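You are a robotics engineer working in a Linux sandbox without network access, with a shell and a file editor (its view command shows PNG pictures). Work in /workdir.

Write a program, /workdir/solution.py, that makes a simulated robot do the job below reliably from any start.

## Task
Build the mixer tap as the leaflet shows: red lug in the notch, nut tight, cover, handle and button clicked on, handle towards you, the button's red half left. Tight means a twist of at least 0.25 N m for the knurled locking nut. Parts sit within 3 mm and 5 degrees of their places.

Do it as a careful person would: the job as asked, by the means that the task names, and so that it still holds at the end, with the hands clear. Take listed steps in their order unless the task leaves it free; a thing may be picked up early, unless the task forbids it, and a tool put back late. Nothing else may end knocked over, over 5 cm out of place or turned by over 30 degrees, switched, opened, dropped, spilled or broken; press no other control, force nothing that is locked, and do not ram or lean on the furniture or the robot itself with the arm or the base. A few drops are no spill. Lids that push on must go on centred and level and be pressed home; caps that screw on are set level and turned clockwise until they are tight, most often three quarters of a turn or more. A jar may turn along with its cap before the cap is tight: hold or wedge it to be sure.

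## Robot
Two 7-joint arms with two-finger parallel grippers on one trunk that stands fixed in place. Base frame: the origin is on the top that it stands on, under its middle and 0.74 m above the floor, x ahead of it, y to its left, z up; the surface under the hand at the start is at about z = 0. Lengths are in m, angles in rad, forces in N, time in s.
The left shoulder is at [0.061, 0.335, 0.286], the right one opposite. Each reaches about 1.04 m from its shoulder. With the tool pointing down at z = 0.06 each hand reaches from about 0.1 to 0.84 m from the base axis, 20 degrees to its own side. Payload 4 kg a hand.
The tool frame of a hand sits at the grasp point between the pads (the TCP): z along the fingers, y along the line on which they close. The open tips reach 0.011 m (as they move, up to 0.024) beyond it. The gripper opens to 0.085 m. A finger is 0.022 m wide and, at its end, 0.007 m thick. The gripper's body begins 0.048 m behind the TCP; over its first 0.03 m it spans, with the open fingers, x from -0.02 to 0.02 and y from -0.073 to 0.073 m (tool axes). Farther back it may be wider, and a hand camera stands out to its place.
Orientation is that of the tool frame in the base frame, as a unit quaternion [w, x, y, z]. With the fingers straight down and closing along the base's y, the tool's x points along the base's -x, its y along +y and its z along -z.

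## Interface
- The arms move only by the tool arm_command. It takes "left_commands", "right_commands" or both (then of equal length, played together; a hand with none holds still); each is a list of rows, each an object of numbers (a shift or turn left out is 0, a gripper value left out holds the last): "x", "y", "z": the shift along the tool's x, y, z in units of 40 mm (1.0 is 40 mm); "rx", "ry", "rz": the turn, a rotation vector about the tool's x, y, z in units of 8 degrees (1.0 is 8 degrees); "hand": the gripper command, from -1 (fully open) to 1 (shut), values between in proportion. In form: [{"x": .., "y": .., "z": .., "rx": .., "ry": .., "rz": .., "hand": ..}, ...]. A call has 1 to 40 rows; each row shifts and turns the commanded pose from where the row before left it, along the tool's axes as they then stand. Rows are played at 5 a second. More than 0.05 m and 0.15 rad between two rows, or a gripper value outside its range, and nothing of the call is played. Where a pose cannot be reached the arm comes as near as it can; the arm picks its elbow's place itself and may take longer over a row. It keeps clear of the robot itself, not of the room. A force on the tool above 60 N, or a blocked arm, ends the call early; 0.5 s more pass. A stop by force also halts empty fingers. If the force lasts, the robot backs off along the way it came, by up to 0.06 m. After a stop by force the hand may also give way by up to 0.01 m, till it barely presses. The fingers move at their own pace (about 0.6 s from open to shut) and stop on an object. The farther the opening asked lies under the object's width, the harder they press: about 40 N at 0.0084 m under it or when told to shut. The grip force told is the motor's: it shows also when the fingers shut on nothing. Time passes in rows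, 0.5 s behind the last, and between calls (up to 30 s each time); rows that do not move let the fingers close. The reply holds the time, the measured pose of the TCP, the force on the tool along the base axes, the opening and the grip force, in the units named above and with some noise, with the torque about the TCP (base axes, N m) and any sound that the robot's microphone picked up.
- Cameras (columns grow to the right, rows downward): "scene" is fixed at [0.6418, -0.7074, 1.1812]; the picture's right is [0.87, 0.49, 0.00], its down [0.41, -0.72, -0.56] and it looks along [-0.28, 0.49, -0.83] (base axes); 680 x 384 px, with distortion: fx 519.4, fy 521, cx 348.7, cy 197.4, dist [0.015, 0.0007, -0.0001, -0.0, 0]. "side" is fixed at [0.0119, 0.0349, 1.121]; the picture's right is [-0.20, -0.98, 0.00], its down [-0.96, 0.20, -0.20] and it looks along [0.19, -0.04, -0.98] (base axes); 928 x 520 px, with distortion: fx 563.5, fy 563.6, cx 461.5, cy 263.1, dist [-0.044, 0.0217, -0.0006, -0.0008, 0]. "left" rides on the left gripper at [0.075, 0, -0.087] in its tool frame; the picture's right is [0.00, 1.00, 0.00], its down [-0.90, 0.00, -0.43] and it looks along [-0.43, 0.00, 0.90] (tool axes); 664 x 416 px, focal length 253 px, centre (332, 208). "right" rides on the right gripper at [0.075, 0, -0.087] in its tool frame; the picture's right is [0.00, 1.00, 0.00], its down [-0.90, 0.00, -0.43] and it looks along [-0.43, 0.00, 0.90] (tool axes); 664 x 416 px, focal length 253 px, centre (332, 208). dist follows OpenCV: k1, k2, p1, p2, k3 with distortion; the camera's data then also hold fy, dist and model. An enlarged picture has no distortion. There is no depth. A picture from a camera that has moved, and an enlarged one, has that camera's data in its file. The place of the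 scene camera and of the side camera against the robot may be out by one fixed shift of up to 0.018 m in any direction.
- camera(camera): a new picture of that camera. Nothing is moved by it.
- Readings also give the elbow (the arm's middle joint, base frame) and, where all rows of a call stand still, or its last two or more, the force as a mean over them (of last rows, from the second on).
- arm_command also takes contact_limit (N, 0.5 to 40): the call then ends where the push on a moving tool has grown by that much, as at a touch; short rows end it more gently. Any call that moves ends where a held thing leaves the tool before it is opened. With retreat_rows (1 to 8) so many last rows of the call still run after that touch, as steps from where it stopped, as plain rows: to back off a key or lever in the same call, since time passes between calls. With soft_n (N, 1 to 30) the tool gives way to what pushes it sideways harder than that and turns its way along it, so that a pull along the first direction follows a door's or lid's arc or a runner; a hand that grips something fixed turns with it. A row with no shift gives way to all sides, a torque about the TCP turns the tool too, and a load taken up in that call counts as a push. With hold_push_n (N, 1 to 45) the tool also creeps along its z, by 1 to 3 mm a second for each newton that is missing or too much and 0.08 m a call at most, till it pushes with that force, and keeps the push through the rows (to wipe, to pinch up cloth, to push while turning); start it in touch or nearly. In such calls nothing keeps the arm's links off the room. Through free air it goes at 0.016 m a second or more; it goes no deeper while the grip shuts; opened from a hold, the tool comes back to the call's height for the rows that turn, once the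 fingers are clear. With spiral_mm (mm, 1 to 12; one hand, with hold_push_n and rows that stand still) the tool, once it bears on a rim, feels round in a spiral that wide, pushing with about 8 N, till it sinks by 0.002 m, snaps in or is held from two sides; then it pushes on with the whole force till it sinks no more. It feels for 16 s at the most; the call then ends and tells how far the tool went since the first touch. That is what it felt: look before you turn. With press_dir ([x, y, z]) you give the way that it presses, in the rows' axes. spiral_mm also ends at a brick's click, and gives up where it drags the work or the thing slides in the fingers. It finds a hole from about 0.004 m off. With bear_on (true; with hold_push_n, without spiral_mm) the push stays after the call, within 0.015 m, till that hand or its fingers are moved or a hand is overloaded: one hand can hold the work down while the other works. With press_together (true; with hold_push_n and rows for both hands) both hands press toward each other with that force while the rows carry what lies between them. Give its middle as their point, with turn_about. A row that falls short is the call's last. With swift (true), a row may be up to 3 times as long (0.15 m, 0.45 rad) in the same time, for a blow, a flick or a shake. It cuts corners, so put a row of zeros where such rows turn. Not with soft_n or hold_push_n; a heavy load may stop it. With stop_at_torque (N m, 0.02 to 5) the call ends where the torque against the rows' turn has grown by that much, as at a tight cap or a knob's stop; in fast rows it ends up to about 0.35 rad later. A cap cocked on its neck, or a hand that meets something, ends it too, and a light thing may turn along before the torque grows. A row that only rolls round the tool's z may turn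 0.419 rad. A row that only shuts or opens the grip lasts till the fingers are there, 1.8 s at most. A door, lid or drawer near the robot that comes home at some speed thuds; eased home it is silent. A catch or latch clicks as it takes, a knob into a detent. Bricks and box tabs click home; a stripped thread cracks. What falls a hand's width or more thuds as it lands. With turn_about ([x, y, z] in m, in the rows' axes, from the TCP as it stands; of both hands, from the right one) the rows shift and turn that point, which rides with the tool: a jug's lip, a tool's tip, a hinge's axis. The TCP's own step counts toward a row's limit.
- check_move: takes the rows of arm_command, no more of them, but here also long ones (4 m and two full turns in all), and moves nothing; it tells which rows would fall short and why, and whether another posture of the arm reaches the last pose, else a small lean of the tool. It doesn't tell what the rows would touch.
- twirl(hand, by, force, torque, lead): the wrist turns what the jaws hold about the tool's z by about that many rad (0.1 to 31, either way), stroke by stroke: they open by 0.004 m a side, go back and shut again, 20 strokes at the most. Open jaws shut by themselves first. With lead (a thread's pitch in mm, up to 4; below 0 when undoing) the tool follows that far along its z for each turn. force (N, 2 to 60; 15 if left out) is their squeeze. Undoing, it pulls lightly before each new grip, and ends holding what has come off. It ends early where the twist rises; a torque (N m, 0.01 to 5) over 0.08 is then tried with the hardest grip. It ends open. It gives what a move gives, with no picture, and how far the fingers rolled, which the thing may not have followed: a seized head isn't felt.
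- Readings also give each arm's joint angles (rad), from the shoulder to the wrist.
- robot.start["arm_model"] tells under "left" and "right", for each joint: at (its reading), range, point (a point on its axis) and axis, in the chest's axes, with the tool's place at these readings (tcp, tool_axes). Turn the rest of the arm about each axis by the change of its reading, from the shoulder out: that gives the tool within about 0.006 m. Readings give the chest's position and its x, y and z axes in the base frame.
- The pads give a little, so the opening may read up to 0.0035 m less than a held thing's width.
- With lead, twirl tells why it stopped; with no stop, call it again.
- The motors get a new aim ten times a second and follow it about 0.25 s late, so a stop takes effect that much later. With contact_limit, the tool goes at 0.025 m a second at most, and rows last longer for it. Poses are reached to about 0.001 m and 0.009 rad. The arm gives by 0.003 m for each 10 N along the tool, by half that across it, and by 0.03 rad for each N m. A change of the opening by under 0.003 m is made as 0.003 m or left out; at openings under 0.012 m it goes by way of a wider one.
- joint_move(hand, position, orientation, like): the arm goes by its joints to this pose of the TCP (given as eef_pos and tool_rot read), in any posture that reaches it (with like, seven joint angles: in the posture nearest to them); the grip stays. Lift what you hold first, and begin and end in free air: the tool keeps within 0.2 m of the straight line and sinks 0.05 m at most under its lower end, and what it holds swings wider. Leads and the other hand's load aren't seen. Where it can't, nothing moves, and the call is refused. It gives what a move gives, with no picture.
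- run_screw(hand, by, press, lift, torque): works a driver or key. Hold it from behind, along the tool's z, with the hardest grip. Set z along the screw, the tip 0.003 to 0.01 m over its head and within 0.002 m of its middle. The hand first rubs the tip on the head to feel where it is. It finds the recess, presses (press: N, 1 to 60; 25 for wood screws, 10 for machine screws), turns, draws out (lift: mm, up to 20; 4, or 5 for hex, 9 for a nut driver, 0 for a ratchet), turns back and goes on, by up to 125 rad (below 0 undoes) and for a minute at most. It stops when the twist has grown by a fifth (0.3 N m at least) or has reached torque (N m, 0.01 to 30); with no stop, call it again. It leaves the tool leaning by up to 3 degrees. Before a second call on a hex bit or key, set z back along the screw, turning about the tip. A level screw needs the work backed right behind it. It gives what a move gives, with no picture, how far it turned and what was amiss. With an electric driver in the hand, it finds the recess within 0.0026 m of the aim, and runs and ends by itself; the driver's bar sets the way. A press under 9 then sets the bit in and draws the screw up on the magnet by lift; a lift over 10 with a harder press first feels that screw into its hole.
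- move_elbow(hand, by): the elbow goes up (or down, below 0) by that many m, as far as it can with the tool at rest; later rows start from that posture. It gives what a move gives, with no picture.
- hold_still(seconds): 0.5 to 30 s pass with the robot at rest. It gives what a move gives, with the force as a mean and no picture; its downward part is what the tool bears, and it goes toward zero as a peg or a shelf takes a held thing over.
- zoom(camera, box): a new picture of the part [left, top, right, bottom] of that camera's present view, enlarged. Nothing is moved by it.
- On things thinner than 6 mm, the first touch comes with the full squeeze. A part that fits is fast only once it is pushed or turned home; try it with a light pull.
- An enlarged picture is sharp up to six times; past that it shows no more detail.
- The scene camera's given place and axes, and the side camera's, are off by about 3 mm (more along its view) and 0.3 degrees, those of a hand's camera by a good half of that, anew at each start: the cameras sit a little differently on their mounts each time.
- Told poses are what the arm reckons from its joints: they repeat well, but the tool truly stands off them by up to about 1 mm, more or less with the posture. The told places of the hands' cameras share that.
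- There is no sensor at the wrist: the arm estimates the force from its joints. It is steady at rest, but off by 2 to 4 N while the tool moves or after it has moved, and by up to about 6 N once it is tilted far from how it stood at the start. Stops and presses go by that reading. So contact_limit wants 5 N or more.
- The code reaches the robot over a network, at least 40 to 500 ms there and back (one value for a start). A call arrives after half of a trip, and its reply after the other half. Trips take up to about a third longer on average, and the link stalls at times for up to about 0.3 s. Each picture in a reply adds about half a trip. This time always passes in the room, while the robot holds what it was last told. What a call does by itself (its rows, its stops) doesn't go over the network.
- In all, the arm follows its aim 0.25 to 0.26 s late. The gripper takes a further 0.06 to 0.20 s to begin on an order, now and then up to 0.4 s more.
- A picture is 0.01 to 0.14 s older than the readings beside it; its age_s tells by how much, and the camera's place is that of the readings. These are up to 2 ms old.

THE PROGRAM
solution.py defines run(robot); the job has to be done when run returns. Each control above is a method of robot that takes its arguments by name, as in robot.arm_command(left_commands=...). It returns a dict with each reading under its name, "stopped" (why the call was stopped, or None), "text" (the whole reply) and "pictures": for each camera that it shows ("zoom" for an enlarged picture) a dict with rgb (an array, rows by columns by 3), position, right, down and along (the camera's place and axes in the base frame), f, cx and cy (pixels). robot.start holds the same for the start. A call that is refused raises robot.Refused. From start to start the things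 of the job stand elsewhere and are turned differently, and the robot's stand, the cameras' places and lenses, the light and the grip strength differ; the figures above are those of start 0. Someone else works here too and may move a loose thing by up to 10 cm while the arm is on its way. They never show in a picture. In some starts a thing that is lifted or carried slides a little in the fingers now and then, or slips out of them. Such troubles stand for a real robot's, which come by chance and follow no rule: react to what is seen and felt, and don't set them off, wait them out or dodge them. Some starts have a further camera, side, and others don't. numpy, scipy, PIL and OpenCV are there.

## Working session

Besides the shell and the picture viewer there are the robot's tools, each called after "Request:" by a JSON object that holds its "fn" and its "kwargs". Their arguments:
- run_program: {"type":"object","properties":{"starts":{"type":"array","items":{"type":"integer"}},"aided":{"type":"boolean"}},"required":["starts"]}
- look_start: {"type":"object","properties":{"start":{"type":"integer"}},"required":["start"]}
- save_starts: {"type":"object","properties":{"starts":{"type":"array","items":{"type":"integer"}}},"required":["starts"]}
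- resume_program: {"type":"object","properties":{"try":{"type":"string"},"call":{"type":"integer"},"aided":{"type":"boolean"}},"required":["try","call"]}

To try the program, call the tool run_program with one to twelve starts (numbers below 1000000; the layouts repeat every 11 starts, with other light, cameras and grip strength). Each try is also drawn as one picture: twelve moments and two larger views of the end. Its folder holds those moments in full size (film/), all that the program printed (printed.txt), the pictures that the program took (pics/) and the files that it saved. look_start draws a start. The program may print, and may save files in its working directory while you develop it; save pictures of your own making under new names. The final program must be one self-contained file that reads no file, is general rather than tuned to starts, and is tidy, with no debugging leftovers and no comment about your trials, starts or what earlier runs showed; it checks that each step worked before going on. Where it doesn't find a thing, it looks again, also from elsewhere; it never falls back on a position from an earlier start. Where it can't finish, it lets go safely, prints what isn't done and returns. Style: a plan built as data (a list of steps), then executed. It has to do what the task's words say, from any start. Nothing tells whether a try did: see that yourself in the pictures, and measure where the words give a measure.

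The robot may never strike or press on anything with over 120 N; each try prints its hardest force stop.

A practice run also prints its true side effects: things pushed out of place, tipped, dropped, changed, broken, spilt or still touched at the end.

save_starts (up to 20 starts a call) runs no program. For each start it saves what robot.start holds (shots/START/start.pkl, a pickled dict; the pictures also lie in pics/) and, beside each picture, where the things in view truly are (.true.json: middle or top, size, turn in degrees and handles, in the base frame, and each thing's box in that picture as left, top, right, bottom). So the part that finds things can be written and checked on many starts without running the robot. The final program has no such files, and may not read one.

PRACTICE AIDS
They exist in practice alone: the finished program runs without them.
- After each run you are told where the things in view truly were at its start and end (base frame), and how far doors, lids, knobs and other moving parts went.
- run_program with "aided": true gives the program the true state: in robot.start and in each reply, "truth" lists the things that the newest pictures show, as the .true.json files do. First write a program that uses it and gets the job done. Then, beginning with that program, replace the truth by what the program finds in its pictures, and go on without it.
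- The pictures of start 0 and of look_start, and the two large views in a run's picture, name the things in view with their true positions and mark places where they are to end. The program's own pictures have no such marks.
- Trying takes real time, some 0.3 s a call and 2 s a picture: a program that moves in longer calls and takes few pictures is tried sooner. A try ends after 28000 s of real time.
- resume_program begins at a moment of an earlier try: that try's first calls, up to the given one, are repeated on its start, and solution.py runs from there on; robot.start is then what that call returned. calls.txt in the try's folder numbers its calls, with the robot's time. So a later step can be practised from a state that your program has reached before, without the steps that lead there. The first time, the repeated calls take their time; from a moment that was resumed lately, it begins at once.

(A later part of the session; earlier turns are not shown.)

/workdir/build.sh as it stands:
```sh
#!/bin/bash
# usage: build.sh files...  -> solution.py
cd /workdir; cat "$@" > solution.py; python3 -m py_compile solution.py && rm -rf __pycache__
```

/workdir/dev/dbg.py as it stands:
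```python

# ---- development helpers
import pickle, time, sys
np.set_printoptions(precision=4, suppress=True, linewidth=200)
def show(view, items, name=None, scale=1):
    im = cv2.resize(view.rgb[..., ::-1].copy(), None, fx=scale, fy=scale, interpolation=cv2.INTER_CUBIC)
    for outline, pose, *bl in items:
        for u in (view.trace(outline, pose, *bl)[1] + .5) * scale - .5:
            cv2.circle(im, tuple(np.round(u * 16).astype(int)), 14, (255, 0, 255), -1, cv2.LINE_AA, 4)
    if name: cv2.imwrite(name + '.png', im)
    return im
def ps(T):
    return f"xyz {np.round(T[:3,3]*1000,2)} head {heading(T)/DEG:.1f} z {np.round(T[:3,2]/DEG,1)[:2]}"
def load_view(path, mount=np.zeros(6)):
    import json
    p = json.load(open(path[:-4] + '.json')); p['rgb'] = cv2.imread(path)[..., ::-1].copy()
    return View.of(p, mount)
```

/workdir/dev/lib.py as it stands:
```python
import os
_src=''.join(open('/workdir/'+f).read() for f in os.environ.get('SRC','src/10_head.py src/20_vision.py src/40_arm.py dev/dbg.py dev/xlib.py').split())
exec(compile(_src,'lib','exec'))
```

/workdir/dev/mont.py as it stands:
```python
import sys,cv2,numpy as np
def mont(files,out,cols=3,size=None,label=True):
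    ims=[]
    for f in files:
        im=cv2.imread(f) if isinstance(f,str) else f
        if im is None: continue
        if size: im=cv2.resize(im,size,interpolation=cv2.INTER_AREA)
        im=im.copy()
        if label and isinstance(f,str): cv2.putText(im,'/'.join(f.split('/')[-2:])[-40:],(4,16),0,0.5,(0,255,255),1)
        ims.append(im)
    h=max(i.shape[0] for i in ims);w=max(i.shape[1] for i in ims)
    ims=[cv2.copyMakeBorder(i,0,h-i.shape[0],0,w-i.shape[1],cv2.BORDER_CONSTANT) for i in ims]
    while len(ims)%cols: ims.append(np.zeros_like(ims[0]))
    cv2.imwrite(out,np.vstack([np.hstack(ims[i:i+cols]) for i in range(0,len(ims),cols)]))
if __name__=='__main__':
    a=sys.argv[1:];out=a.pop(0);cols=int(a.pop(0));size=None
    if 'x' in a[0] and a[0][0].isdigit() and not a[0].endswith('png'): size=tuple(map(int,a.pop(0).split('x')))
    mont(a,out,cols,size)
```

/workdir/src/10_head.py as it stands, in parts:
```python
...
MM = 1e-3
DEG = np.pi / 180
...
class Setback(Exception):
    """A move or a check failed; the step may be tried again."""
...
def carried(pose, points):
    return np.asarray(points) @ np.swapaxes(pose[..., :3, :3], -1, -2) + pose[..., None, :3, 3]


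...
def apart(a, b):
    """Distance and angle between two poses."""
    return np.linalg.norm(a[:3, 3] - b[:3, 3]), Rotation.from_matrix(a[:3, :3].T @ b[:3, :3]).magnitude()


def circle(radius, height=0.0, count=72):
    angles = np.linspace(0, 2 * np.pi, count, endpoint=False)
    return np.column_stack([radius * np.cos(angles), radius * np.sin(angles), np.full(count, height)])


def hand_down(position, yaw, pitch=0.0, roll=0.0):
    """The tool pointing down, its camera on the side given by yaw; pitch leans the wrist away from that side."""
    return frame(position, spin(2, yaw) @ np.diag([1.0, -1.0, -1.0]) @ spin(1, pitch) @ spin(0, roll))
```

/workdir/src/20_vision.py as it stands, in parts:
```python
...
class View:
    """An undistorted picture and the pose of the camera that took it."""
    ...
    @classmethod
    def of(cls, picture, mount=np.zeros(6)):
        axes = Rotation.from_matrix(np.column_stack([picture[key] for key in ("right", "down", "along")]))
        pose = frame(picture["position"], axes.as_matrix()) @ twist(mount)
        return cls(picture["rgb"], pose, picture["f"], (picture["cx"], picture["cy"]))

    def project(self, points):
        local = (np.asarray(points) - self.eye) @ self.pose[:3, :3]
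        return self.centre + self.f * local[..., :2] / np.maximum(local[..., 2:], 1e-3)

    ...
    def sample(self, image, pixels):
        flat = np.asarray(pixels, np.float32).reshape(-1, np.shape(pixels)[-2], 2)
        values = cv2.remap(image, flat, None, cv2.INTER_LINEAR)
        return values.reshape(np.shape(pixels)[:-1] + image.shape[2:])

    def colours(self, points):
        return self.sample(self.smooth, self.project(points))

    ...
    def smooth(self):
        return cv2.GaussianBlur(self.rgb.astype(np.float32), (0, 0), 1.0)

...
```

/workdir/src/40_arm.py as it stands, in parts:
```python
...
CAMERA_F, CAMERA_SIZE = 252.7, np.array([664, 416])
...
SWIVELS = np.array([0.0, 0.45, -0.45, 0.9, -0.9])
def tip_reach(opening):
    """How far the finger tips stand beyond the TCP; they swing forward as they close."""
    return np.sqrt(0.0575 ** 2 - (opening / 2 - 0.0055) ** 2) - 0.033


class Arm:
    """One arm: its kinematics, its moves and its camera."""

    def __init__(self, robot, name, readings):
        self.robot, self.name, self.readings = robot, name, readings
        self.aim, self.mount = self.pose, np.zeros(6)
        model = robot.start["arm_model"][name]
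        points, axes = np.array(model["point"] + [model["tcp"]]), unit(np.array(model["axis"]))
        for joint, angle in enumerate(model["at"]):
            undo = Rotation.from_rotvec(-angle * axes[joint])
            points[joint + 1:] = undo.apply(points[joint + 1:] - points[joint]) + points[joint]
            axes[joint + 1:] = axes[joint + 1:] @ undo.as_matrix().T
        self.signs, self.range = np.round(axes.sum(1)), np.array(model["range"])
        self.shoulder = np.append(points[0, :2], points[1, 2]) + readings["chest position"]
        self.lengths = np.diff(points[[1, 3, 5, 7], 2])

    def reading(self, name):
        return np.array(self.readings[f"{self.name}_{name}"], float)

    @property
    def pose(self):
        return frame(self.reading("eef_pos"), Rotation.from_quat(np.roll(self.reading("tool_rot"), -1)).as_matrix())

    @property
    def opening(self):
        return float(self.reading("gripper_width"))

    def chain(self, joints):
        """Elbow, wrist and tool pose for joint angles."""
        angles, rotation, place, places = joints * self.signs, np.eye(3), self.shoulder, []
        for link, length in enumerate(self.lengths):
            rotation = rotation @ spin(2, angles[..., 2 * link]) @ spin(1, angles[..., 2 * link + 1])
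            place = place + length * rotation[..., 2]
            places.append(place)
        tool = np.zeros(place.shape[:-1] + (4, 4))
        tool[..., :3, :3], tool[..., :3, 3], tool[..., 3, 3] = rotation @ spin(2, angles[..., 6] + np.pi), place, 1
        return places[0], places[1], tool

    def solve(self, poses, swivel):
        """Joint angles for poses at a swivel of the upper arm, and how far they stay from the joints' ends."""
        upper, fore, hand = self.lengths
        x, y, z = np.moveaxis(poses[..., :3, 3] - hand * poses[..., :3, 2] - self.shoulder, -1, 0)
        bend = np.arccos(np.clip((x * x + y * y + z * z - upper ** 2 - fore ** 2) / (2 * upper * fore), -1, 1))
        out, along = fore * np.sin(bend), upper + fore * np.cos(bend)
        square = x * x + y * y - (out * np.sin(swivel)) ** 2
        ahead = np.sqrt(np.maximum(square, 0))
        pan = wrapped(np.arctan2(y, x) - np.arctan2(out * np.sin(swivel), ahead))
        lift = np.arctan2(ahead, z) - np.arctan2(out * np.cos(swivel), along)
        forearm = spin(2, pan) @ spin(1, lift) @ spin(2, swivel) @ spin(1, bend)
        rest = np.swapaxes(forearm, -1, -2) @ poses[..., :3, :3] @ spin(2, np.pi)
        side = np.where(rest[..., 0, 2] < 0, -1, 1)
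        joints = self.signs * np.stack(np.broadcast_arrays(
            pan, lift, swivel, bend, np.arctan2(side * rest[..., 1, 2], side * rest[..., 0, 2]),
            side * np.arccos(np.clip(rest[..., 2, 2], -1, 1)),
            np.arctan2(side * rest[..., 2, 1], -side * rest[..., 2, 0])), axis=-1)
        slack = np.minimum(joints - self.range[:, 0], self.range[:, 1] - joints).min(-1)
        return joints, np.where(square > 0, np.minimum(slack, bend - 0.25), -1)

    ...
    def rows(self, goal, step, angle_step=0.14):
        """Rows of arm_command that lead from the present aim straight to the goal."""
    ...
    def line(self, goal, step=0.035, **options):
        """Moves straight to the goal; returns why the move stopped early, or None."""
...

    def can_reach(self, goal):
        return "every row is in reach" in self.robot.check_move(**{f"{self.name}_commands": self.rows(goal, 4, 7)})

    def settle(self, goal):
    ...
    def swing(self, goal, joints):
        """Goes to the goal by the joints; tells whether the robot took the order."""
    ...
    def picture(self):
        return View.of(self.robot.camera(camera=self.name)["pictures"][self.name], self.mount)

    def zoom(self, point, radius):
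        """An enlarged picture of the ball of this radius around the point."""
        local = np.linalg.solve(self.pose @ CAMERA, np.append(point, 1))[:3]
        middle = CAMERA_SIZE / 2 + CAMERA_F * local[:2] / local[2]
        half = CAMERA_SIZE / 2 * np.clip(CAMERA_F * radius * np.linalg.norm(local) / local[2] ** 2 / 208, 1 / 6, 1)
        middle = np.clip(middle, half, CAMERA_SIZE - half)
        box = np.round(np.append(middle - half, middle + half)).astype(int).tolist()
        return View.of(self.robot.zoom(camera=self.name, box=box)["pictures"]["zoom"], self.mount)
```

View /workdir/my/m.png

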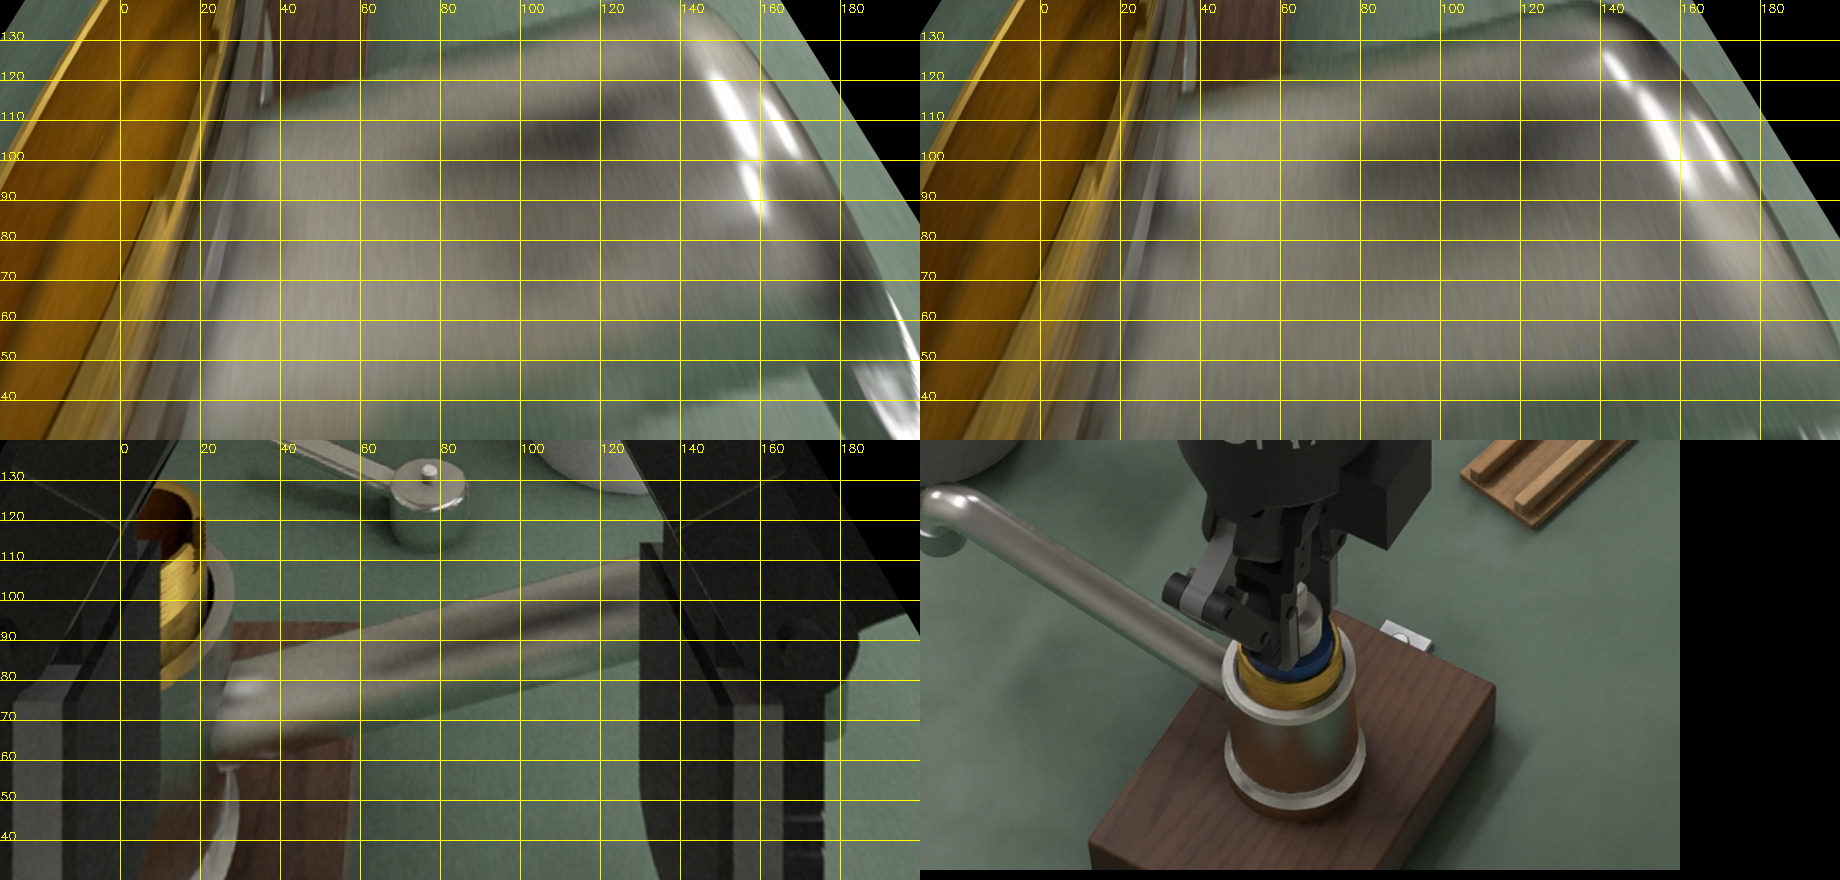

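```bash
cd /workdir; python3 - <<'EOF'
import sys;sys.path.insert(0,'dev')
from lib import *
from mont import mont
ims=[]
for i in range(20):
    s=pickle.load(open(f'shots/{i}/start.pkl','rb'))
    for cam in ('right','left'):
        rgb=cv2.GaussianBlur(s['pictures'][cam]['rgb'].astype(np.float32),(0,0),1.0)
        l=np.log(rgb+4);a=l[...,1]-l[...,0];b=l[...,1]-l[...,2]
        m=(np.minimum(a,b)>0.08)
        fing=rgb[330:400,150:230].reshape(-1,3).mean(0)
        w=rgb[(rgb.min(-1)>np.percentile(rgb.min(-1),90))].mean(0)
        print(i,cam,'table',np.median(rgb[m],0).round(),'a',np.percentile(a[m],[5,50,95]).round(2),'b',np.percentile(b[m],[5,50,95]).round(2),'white',w.round(),np.log(w[1]/w[[0,2]]).round(2))
        if cam=='right' and i<12:
            im=s['pictures'][cam]['rgb'][...,::-1].copy();im[m]=im[m]*0.5+np.array([100,0,100]);ims.append(im)
mont(ims,'my/m.png',3)
EOF
```

```text
0 right table [77. 91. 77.] a [0.13 0.16 0.18] b [0.12 0.16 0.19] white [164. 160. 150.] [-0.02  0.06]
0 left table [ 84. 101.  87.] a [0.15 0.17 0.18] b [0.12 0.14 0.17] white [163. 161. 152.] [-0.01  0.05]
1 right table [ 90. 103.  83.] a [0.09 0.12 0.14] b [0.17 0.2  0.23] white [191. 184. 168.] [-0.04  0.09]
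1 left table [ 92. 103.  83.] a [0.09 0.11 0.13] b [0.18 0.21 0.23] white [174. 165. 149.] [-0.05  0.1 ]
2 right table [75. 94. 85.] a [0.19 0.21 0.22] b [0.08 0.1  0.11] white [184. 187. 191.] [ 0.01 -0.02]
2 left table [ 86. 104.  91.] a [0.16 0.18 0.2 ] b [0.11 0.13 0.16] white [176. 175. 169.] [-0.    0.03]
3 right table [ 91. 105.  86.] a [0.11 0.14 0.15] b [0.16 0.19 0.22] white [191. 183. 167.] [-0.04  0.09]
3 left table [86. 97. 79.] a [0.1  0.12 0.14] b [0.17 0.2  0.24] white [161. 151. 134.] [-0.06  0.12]
4 right table [73. 88. 73.] a [0.14 0.18 0.2 ] b [0.15 0.18 0.21] white [172. 173. 160.] [0.   0.08]
4 left table [83. 98. 80.] a [0.13 0.16 0.18] b [0.16 0.19 0.24] white [179. 175. 159.] [-0.02  0.1 ]
5 right table [ 94. 111.  93.] a [0.14 0.16 0.18] b [0.15 0.17 0.2 ] white [196. 193. 183.] [-0.02  0.05]
5 left table [ 90. 107.  92.] a [0.15 0.17 0.19] b [0.12 0.15 0.17] white [174. 173. 167.] [-0.01  0.04]
6 right table [ 94. 110.  87.] a [0.11 0.14 0.16] b [0.18 0.22 0.24] white [196. 190. 171.] [-0.03  0.11]
6 left table [ 98. 116.  94.] a [0.14 0.17 0.18] b [0.17 0.2  0.23] white [189. 187. 169.] [-0.01  0.1 ]
7 right table [ 86. 103.  89.] a [0.14 0.18 0.22] b [0.12 0.14 0.19] white [177. 179. 168.] [0.01 0.06]
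7 left table [ 88. 106.  90.] a [0.14 0.18 0.2 ] b [0.12 0.16 0.19] white [150. 149. 136.] [-0.01  0.09]
8 right table [85. 98. 78.] a [0.11 0.13 0.15] b [0.18 0.21 0.23] white [214. 205. 186.] [-0.04  0.09]
8 left table [ 88. 104.  83.] a [0.12 0.16 0.18] b [0.17 0.21 0.25] white [176. 173. 155.] [-0.02  0.11]
9 right table [ 98. 110.  85.] a [0.08 0.1  0.12] b [0.21 0.24 0.26] white [204. 194. 178.] [-0.05  0.09]
9 left table [ 98. 114.  93.] a [0.12 0.14 0.16] b [0.18 0.2  0.26] white [187. 185. 172.] [-0.01  0.08]
10 right table [80. 91. 70.] a [0.1  0.13 0.15] b [0.22 0.26 0.3 ] white [183. 174. 152.] [-0.05  0.14]
10 left table [82. 97. 78.] a [0.13 0.16 0.19] b [0.18 0.21 0.24] white [172. 170. 153.] [-0.01  0.11]
11 right table [101. 135. 119.] a [0.25 0.28 0.3 ] b [0.09 0.12 0.14] white [211. 235. 234.] [0.11 0.  ]
11 left table [103. 118.  97.] a [0.11 0.13 0.15] b [0.17 0.19 0.22] white [181. 175. 160.] [-0.03  0.09]
12 right table [ 92. 111.  92.] a [0.15 0.18 0.2 ] b [0.15 0.18 0.21] white [200. 200. 187.] [0.   0.07]
12 left table [73. 80. 59.] a [0.08 0.08 0.11] b [0.16 0.28 0.32] white [185. 164. 140.] [-0.12  0.16]
13 right table [76. 91. 74.] a [0.13 0.17 0.19] b [0.15 0.19 0.23] white [173. 172. 159.] [-0.01  0.08]
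13 left table [86. 98. 79.] a [0.1  0.12 0.13] b [0.18 0.21 0.26] white [189. 176. 155.] [-0.07  0.13]
14 right table [71. 91. 80.] a [0.21 0.23 0.25] b [0.09 0.11 0.13] white [150. 156. 156.] [0.04 0.  ]
14 left table [ 96. 113.  95.] a [0.13 0.15 0.18] b [0.14 0.17 0.2 ] white [188. 184. 171.] [-0.02  0.07]
15 right table [81. 95. 79.] a [0.13 0.15 0.17] b [0.15 0.18 0.21] white [185. 179. 167.] [-0.03  0.07]
15 left table [ 90. 107.  92.] a [0.15 0.17 0.2 ] b [0.13 0.15 0.2 ] white [176. 176. 167.] [0.   0.06]
16 right table [79. 93. 76.] a [0.12 0.15 0.17] b [0.17 0.2  0.22] white [169. 165. 150.] [-0.03  0.1 ]
16 left table [ 88. 101.  82.] a [0.11 0.13 0.15] b [0.16 0.19 0.21] white [171. 163. 149.] [-0.04  0.09]
17 right table [81. 90. 68.] a [0.08 0.09 0.11] b [0.23 0.26 0.28] white [183. 170. 148.] [-0.07  0.14]
17 left table [ 91. 101.  77.] a [0.08 0.09 0.11] b [0.24 0.26 0.29] white [191. 177. 152.] [-0.07  0.15]
18 right table [82. 95. 79.] a [0.11 0.14 0.17] b [0.15 0.17 0.22] white [158. 154. 141.] [-0.02  0.09]
18 left table [ 88. 107.  88.] a [0.15 0.19 0.21] b [0.14 0.18 0.21] white [144. 147. 132.] [0.02 0.1 ]
19 right table [80. 94. 75.] a [0.13 0.16 0.18] b [0.17 0.21 0.23] white [177. 172. 156.] [-0.03  0.1 ]
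19 left table [ 95. 115.  95.] a [0.16 0.19 0.21] b [0.15 0.18 0.22] white [202. 203. 187.] [0.01 0.09]
```

View /workdir/my/m.png

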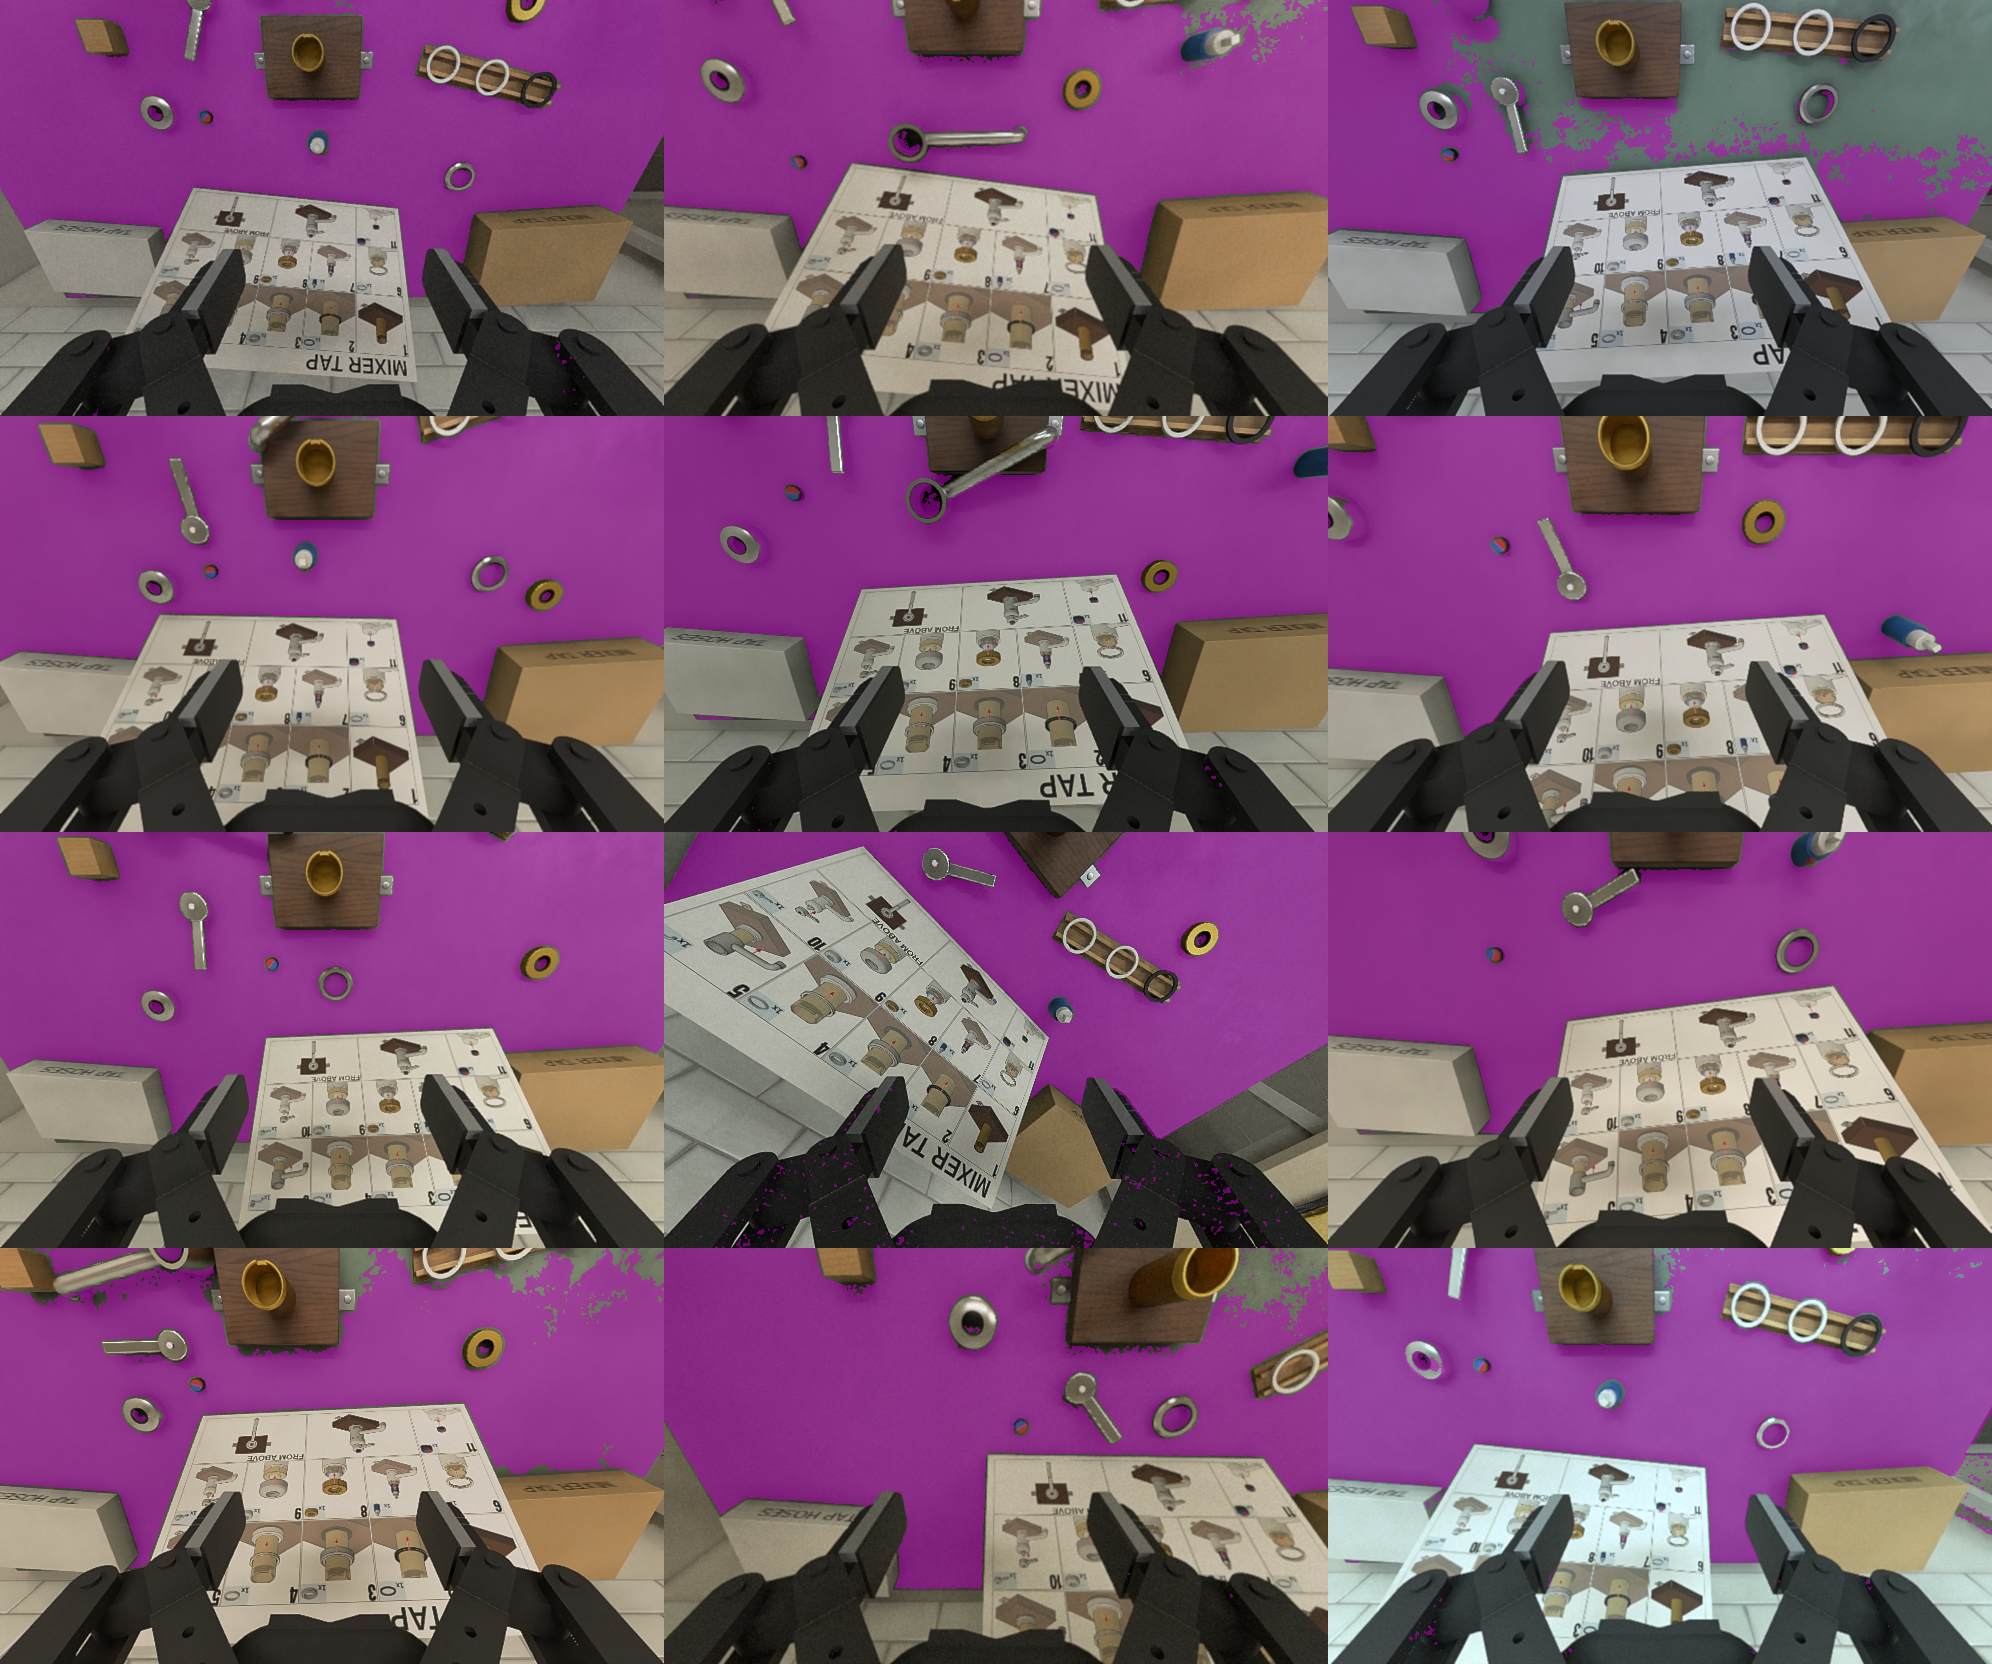

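```bash
cd /workdir; python3 - <<'EOF'
import pickle,numpy as np
s=pickle.load(open('shots/0/start.pkl','rb'))
print(s['arm_model']['left']['range'])
print([k for k in s])
EOF
grep -rh "fall short\|falls short\|would" runs/00[1-6]*/printed.txt | cut -c1-500 | sort | uniq | head -20
```

```text
[[-3.05433, 3.05433], [-2.19911, 2.19911], [-3.05433, 3.05433], [0.03491, 2.53073], [-3.05433, 3.05433], [-2.04204, 2.04204], [-3.05433, 3.05433]]
['stopped', 'text', 'time_s', 'left_eef_pos', 'left_tool_rot', 'left_force', 'left_wrist_torque', 'left_gripper_width', 'left_finger_force', 'left_joint angles', 'left_elbow', 'right_eef_pos', 'right_tool_rot', 'right_force', 'right_wrist_torque', 'right_gripper_width', 'right_finger_force', 'right_joint angles', 'right_elbow', 'chest position', 'chest axes', 'pictures', 'arm_model']
{'stopped': None, 'text': "right hand would fall short: row 1 (row 1: the arm would meet the robot's body; short by 0.031 m and 0.0 rad; no clear posture reaches the last pose from here; it does with the tool turned by [0.262, 0.0, 0.0] rad about the base axes)", 'right hand would fall short': "row 1 (row 1: the arm would meet the robot's body; short by 0.031 m and 0.0 rad; no clear posture reaches the last pose from here; it does with the tool turned by [0.262, 0.0, 0.0] rad about the base axes
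{'stopped': None, 'text': "right hand would fall short: row 1 (row 1: the arm would meet the robot's body; short by 0.101 m and 0.0 rad; no clear posture reaches the last pose from here)", 'right hand would fall short': "row 1 (row 1: the arm would meet the robot's body; short by 0.101 m and 0.0 rad; no clear posture reaches the last pose from here)", 'pictures': {}}
{'stopped': None, 'text': 'right hand would fall short: row 1 (row 1: joint 4 at its end (1 is at the shoulder); short by 0.097 m and 0.0 rad; no clear posture reaches the last pose from here; it does with the tool turned by [-0.524, 0.0, 0.0] rad about the base axes)', 'right hand would fall short': 'row 1 (row 1: joint 4 at its end (1 is at the shoulder); short by 0.097 m and 0.0 rad; no clear posture reaches the last pose from here; it does with the tool turned by [-0.524, 0.0, 0.0] rad about
{'stopped': None, 'text': 'right hand would fall short: row 1 (row 1: joint 6, 7 at its end (1 is at the shoulder); short by 0.001 m and 1.257 rad; another posture of the arm reaches the last pose)', 'right hand would fall short': 'row 1 (row 1: joint 6, 7 at its end (1 is at the shoulder); short by 0.001 m and 1.257 rad; another posture of the arm reaches the last pose)', 'pictures': {}}
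```

```bash
cd /workdir; cp -r src src_old1; cat > src/15_colour.py <<'EOF'
# ---------------------------------------------------------------- colours

TABLE_COLOUR = np.array([84.0, 100.0, 89.5])


def hues(colours):
    """By how much green outweighs red, and blue (log ratios)."""
    logs = np.log(colours + 4)
    return logs[..., 1] - logs[..., 0], logs[..., 1] - logs[..., 2]


def ramp(values, zero, one):
    return np.clip((values - zero) / (one - zero), 0, 1)


def colour_gain(rgb, otherwise):
    """The gain that gives the green table its standard colour, if enough of it is in the picture."""
    smooth = cv2.GaussianBlur(rgb.astype(np.float32), (0, 0), 1.5)
    a, b = hues(smooth)
    green = (a > 0) & (b > 0) & (a + b > 0.23) & (a + b < 0.6) & (smooth[..., 1] > 45)
    return TABLE_COLOUR / np.median(smooth[green], axis=0) if green.mean() > 0.1 else otherwise


def table(colours):
    a, b = hues(colours)
    return ramp(np.hypot(np.minimum(a - 0.17, (a - 0.17) / 2), (b - 0.11) / 1.5), 0.11, 0.06) * ramp(b, 0.03, 0.06)


def steel(colours):
    a, b = hues(colours)
    return ramp(np.hypot(a, b / 1.5), 0.25, 0.15) * (1 - table(colours))


def white(colours):
    return steel(colours) * ramp(colours[..., 1], 90, 140)


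def black(colours):
    return steel(colours) * ramp(colours[..., 1], 110, 80)


def brass(colours):
    return ramp(hues(colours)[1], 0.2, 0.55)


def red(colours):
    a, b = hues(colours)
    return ramp(-a - np.maximum(b, 0), 0.1, 0.5)


def blue(colours):
    return ramp(-hues(colours)[1], 0.05, 0.3)


EOF
python3 - <<'EOF'
s=open('src/20_vision.py').read()
s=s.replace('''    def of(cls, picture, mount=np.zeros(6)):''','''    def of(cls, picture, mount, gain):''')
s=s.replace('''        return cls(picture["rgb"], pose, picture["f"], (picture["cx"], picture["cy"]))
''','''        return cls((picture["rgb"] * gain).astype(np.float32), pose, picture["f"], (picture["cx"], picture["cy"]))

    @classmethod
    def from_above(cls, views, pixel=MM):
        """Joins pictures from one place into one that looks straight down, where level circles are round."""
        eye = views[0].eye
        half = int(1.3 * eye[2] / pixel)
        whole = cls(np.zeros((2 * half, 2 * half, 3), np.float32), hand_down(eye, 0), eye[2] / pixel, (half, half))
        for view in views:
            warp = view.lens @ view.pose[:3, :3].T @ whole.pose[:3, :3] @ np.linalg.inv(whole.lens)
            cv2.warpPerspective(view.rgb, warp, whole.rgb.shape[:2], whole.rgb,
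                                cv2.INTER_LINEAR | cv2.WARP_INVERSE_MAP, cv2.BORDER_TRANSPARENT)
        return whole

    @property
    def lens(self):
        return np.array([[self.f, 0, self.centre[0]], [0, self.f, self.centre[1]], [0, 0, 1]])
''')
s=s.replace("cv2.GaussianBlur(self.rgb.astype(np.float32), (0, 0), 1.0)","cv2.GaussianBlur(self.rgb, (0, 0), 1.0)")
open('src/20_vision.py','w').write(s)
s=open('src/40_arm.py').read()
s=s.replace("self.aim, self.mount = self.pose, np.zeros(6)","self.aim, self.mount = self.pose, np.zeros(6)\n        self.gain = colour_gain(robot.start[\"pictures\"][name][\"rgb\"], np.ones(3))")
s=s.replace('''        return View.of(self.robot.camera(camera=self.name)["pictures"][self.name], self.mount)
''','''        picture = self.robot.camera(camera=self.name)["pictures"][self.name]
        self.gain = colour_gain(picture["rgb"], self.gain)
        return View.of(picture, self.mount, self.gain)

    def enlarged(self, middle, half):
        middle = np.clip(middle, half, CAMERA_SIZE - half)
        box = np.round(np.append(middle - half, middle + half)).astype(int).tolist()
        return View.of(self.robot.zoom(camera=self.name, box=box)["pictures"]["zoom"], self.mount, self.gain)

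    def tiles(self):
        """Enlarged pictures that together cover the view above the fingers' joints."""
        return [self.enlarged(CAMERA_SIZE * middle, CAMERA_SIZE * 0.175)
                for middle in product((0.175, 0.5, 0.825), (0.175, 0.5))]
''')
s=s[:s.index("        middle = np.clip(middle, half, CAMERA_SIZE - half)\n        box = np.round(np.append(middle - half, middle + half)).astype(int).tolist()\n        return View.of(self.robot.zoom(camera=self.name, box=box)[\"pictures\"][\"zoom\"], self.mount)\n")]+"        return self.enlarged(middle, half)\n\n\n"
s=s.replace('''    def can_reach(self, goal):
        return "every row is in reach" in self.robot.check_move(**{f"{self.name}_commands": self.rows(goal, 4, 7)})
''','''    def check(self, goal):
        """The robot's verdict on the straight way to the goal."""
        return self.robot.check_move(**{f"{self.name}_commands": self.rows(goal, 4, 7)})["text"]
''')
s=s.replace('''    def chain(self, joints):''','''    @property
    def joints(self):
        return self.reading("joint angles")

    def chain(self, joints):''')
s=s.replace('''    def solve(self, poses, swivel):''','''    def link_balls(self, joints):
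        """Balls (x, y, z, radius) along the upper arm and the forearm."""
        elbow, wrist, _ = self.chain(joints)
        places = [self.shoulder + (elbow - self.shoulder) * share for share in (0.4, 0.6, 0.8, 1)]
        places += [elbow + (wrist - elbow) * share for share in (0.25, 0.5, 0.75)]
        return balls(np.stack(places, axis=-2), 0.06)

    def all_balls(self, joints):
        hand = carried_balls(self.chain(joints)[2], hand_balls(self.opening))
        return np.concatenate([self.link_balls(joints), hand], axis=-2)

    def solve(self, poses, swivel):''')
s=s.replace('''class Arm:''','''def balls(places, radius):
    places = np.asarray(places, float)
    return np.concatenate([places, np.broadcast_to(radius, places.shape[:-1])[..., None]], axis=-1)


def carried_balls(pose, local):
    return balls(carried(pose, local[:, :3]), local[:, 3])


def hand_balls(opening):
    """Balls (x, y, z, radius) in the tool frame that cover the fingers, the camera and the wrist."""
    tip, pad = tip_reach(opening) / MM, opening / 2 / MM
    finger = [(x, pad + 3.5, tip - back, 4) for x in (-7, 0, 7) for back in (4, 13)]
    finger += [(0, pad + 10, tip - 29, 11), (0, pad + 14, tip - 47, 15), (0, 43 + pad / 4, -63, 20), (0, 18, -66, 20)]
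    rest = [(0, 0, -100, 40), (0, 0, -140, 46), (0, 0, -195, 46), (0, 0, -250, 48), (0, 0, -310, 55),
            (75, 0, -87, 27), (58, 22, -150, 28), (58, -22, -150, 28)]
    return np.vstack([finger, np.multiply(finger, (1, -1, 1, 1)), rest]) * MM


class Arm:''')
open('src/40_arm.py','w').write(s)
EOF
cat > src/50_room.py <<'EOF'
# ---------------------------------------------------------------- the room, and routes through it

def pillar(place, radius, low, high):
    """An upright cylinder as x, y, middle height, radius and half height."""
    return [place[0], place[1], (low + high) / 2, radius, (high - low) / 2]


def pillars_of(spheres):
    spheres = np.reshape(spheres, (-1, 4))
    return np.column_stack([spheres, 0.8 * spheres[:, 3]])


MAST = np.array([pillar((0, 0), 0.05, 0, 0.08), pillar((-0.1, 0), 0.07, 0.76, 0.9)]
                + [pillar((x, 0), 0.028, 0.075, 0.11) for x in np.linspace(-0.08, 0.048, 5)]
                + [pillar((-0.266 * (z - 0.1), 0), 0.027, z - 0.02, z + 0.02) for z in np.arange(0.12, 0.74, 0.04)])


def gaps(spheres, pillars):
    """The clearance of each ball from the nearest pillar."""
    nearest = np.full(spheres.shape[:-1], np.inf)
    for x, y, z, radius, half in pillars:
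        beside, above = np.hypot(spheres[..., 0] - x, spheres[..., 1] - y) - radius, np.abs(spheres[..., 2] - z) - half
        outside = np.hypot(np.maximum(beside, 0), np.maximum(above, 0))
        nearest = np.minimum(nearest, outside + np.minimum(np.maximum(beside, above), 0))
    return nearest - spheres[..., 3]


def crowding(spheres, clearances, margin=0.008):
    """A cost for balls that come near something; it is about 1 for each that touches."""
    return (np.maximum(1 - clearances / (margin + 0.5 * spheres[..., 3]), 0) ** 2).sum(-1)


def hindrance(spheres, pillars, margin=0.008):
    clearances = gaps(spheres, pillars)
    return np.where(clearances.min(-1) > -2 * MM, crowding(spheres, clearances, margin), np.inf)


class Room:
    """How high unknown things may stand: wherever a camera saw bare table, its line of sight was free."""
    CELL, CORNER, SHAPE = 5 * MM, np.array([-0.4, -0.85]), (260, 360)
    LEVELS = np.array([0.0, 0.02, 0.04, 0.07, 0.11, 0.16, 0.22])

    def __init__(self):
        self.cells = self.CORNER + self.CELL * np.moveaxis(np.indices(self.SHAPE), 0, -1)
        self.free = np.zeros(self.LEVELS.shape + self.SHAPE, bool)
        self.distances = np.zeros(self.free.shape, np.float32)

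    def add(self, view):
        bare = cv2.morphologyEx((table(view.smooth) > 0.5).astype(np.uint8), cv2.MORPH_OPEN, np.ones((3, 3)))
        for index, level in enumerate(self.LEVELS):
            self.free[index:] |= view.sample(bare, view.project(balls(self.cells, level))) > 0

    def leave_out(self, pillars):
        """Works out the distances to unknown things, which are all but these."""
        known = np.zeros(self.SHAPE, np.uint8)
        for x, y, _, radius, _ in pillars:
            cv2.circle(known, self.cell(np.array([x, y]))[::-1].tolist(), int(radius / self.CELL) + 3, 1, -1)
        for index, free in enumerate(self.free):
            self.distances[index] = self.CELL * cv2.distanceTransform(known | free, cv2.DIST_L2, 3)

    def cell(self, places):
        return np.clip(np.round((places[..., :2] - self.CORNER) / self.CELL).astype(int), 0, np.array(self.SHAPE) - 1)

    def gaps(self, spheres):
        cell = self.cell(spheres)
        level = np.maximum(np.searchsorted(self.LEVELS, spheres[..., 2] - 0.7 * spheres[..., 3]) - 1, 0)
        return self.distances[level, cell[..., 0], cell[..., 1]] - spheres[..., 3]

    def doubt(self, spheres):
        """A cost for balls in or near space that was never seen to be free; high up, only walls can be there."""
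        near = np.clip(1 - self.gaps(spheres) / (0.008 + 0.5 * spheres[..., 3]), 0, 2) ** 2
        return (near * np.where(spheres[..., 2] > 0.28, 0.03, 0.25)).sum(-1)


@dataclass
class Route:
    """Tool poses that one arm can pass through in straight lines, and its joint angles there."""
    arm: Arm
    poses: np.ndarray
    joints: np.ndarray
    cost: float
    choice: int


def routes(arm, poses, hand, pillars, room, bias=0.0):
    """Rates choices of pose sequences (choices by poses by 4 by 4); returns the feasible ones, best first."""
    joints, slack = (np.stack(values) for values in zip(*(arm.solve(poses, swivel) for swivel in SWIVELS)))
    feasible = (slack.min(-1) > 0.04) & (np.abs(np.diff(joints, axis=2)).max((2, 3), initial=0) < 2)
    cost = np.where(feasible, 4 * np.maximum(0.35 - slack.min(-1), 0) + 0.8 * SWIVELS[:, None] ** 2 + bias, np.inf)
    cost += 0.06 * np.abs(joints[:, :, 0] - arm.joints).max(-1)
    cost[feasible] += hindrance(arm.link_balls(joints[feasible]), pillars).max(-1, initial=0)
    swivels, cost = cost.argmin(0), cost.min(0)
    feasible = np.isfinite(cost)
    spheres = carried_balls(poses[feasible], hand)
    cost[feasible] += (hindrance(spheres, pillars) + room.doubt(spheres)).max(-1, initial=0)
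    return [Route(arm, poses[choice], joints[swivels[choice], choice], cost[choice], choice)
            for choice in np.argsort(cost) if np.isfinite(cost[choice])]


def grid(*values):
    """Every combination of the values, one array for each."""
    return [axis.ravel() for axis in np.meshgrid(*values, indexing="ij")]


def hands_down(places, yaws, pitches=0.0):
    places, yaws, pitches = np.broadcast_arrays(places, np.asarray(yaws)[..., None], np.asarray(pitches)[..., None])
    return np.array([hand_down(*each) for each in zip(places, yaws[:, 0], pitches[:, 0])])


def at_least(poses, height):
    lifted = np.array(poses)
    lifted[..., 2, 3] = np.maximum(lifted[..., 2, 3], height)
    return lifted


EOF
cat > src/60_mover.py <<'EOF'
# ---------------------------------------------------------------- moving about

CARRY_HEIGHT, PARK_HEIGHT = 0.29, 0.37
YAWS = np.arange(0, 360, 15) * DEG


class Mover:
    """Takes either arm to a place, with the other one out of its way."""

    def __init__(self, robot):
        self.robot, readings = robot, dict(robot.start)
        self.arms = [Arm(robot, name, readings) for name in ("left", "right")]
        self.room = Room()
        self.frame_parts = np.vstack([MAST] + [
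            [pillar(arm.shoulder, 0.05, 0, 0.2), pillar(arm.shoulder, 0.065, 0.2, 0.34),
             pillar(arm.shoulder - [0.025, 0, 0], 0.04, 0, 0.12)] for arm in self.arms])
        for arm in self.arms:
            self.room.add(View.of(robot.start["pictures"][arm.name], arm.mount, arm.gain))
        self.room.leave_out(self.frame_parts)

    def other(self, arm):
        return self.arms[arm is self.arms[0]]

    def rise(self, arm, height=CARRY_HEIGHT):
        if arm.aim[2, 3] < height - 0.005:
            arm.line(at_least(arm.aim, height), step=0.025)

    def make_way(self, arm, joints):
        """Parks the other arm if it is near this one at any of these joint angles."""
        idle, busy = self.other(arm), pillars_of(arm.all_balls(joints)[:, np.r_[:7, -8:0]])
        if gaps(idle.all_balls(idle.joints), busy).min() > 0.05:
            return
        self.rise(idle)
        radius, azimuth, turn = grid((0.17, 0.23, 0.3), np.arange(-120, 121, 20) * DEG, YAWS[::3])
        places = idle.shoulder * [1, 1, 0] + np.column_stack([radius * np.cos(azimuth), radius * np.sin(azimuth),
                                                              np.full(len(radius), PARK_HEIGHT)])
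        poses, hand = hands_down(places, azimuth + turn)[:, None], hand_balls(idle.opening)
        nearness = hindrance(carried_balls(poses[:, 0], hand), busy, margin=0.1)
        for route in routes(idle, poses, hand, np.vstack([self.frame_parts, busy]), self.room, nearness)[:12]:
            if idle.swing(route.poses[0], route.joints[0]):
                return

    def go(self, route, goal=None):
        """Brings the arm to the route's first pose, which is high enough to swing to; tells whether it is there."""
        arm = route.arm
        self.rise(arm)
        self.make_way(arm, np.vstack([np.linspace(arm.joints, route.joints[0], 6)[1:], route.joints[1:]]))
        if "no clear posture" in arm.check(route.poses[-1]):
            return False
        return arm.swing(route.poses[0], route.joints[0]) and apart(arm.pose, route.poses[0])[0] < 0.005

    def take(self, choices):
        """Follows the first of the routes that the robot accepts up to its first pose."""
        for route in sorted(choices, key=lambda choice: choice.cost)[:15]:
            if self.go(route):
                return route
        raise Setback("no way there is clear")


EOF
cat > dev/x5.py <<'EOF'
def run(robot):
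    m=Mover(robot);L,R=m.arms;out={'truth':{}}
    def note(r):
        for t in r.get('truth',[]): out['truth'][(t['name'],tuple(np.round(t['centre'][:2],2)))]=t
    note(robot.start)
    oc,oz=robot.camera,robot.zoom;last=[]
    class Rb:
        def __getattr__(s,k):
            f=getattr(robot,k)
            if k in('camera','zoom'):
                def g(**a):
                    r=f(**a);note(r);last.append(list(r['pictures'].values())[0]);return r
                return g
            return f
    L.robot=R.robot=Rb()
    for i,(arm,xy,yaw) in enumerate(((R,(0.25,-0.14),180),(R,(0.25,-0.14),0),(L,(0.27,0.26),180),(L,(0.27,0.26),0))):
        dx,dy,dyaw=grid((-.03,0,.03),(-.03,0,.03),np.array((-15,0,15))*DEG)
        poses=hands_down(np.c_[xy[0]+dx,xy[1]+dy,0*dx+0.36],yaw*DEG+dyaw)[:,None]
        t0=time.time();rs=routes(arm,poses,hand_balls(arm.opening),m.frame_parts,m.room,10*np.hypot(dx,dy)+abs(dyaw))
        r=m.take(rs);print(i,ps(r.poses[0]),round(r.cost,2),len(rs),'other',ps(m.other(arm).pose),arm.readings['time_s'])
        last.clear();v=arm.picture();arm.tiles();out[i]=(arm.name,list(last))
        m.room.add(v);m.room.leave_out(m.frame_parts)
    pickle.dump(out,open('survey.pkl','wb'))
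EOF
python3 - <<'EOF'
s=open('/workdir/dev/dbg.py').read()
s=s.replace("view.rgb[..., ::-1].copy()","np.clip(view.rgb[..., ::-1],0,255).astype(np.uint8)").replace("View.of(p, mount)","View.of(p, mount, np.ones(3))")
open('/workdir/dev/dbg.py','w').write(s)
EOF
./build.sh src/10_head.py src/15_colour.py src/20_vision.py src/40_arm.py src/50_room.py src/60_mover.py dev/dbg.py dev/x5.py; python3 -c "import solution"
```

```text
(no output)
```

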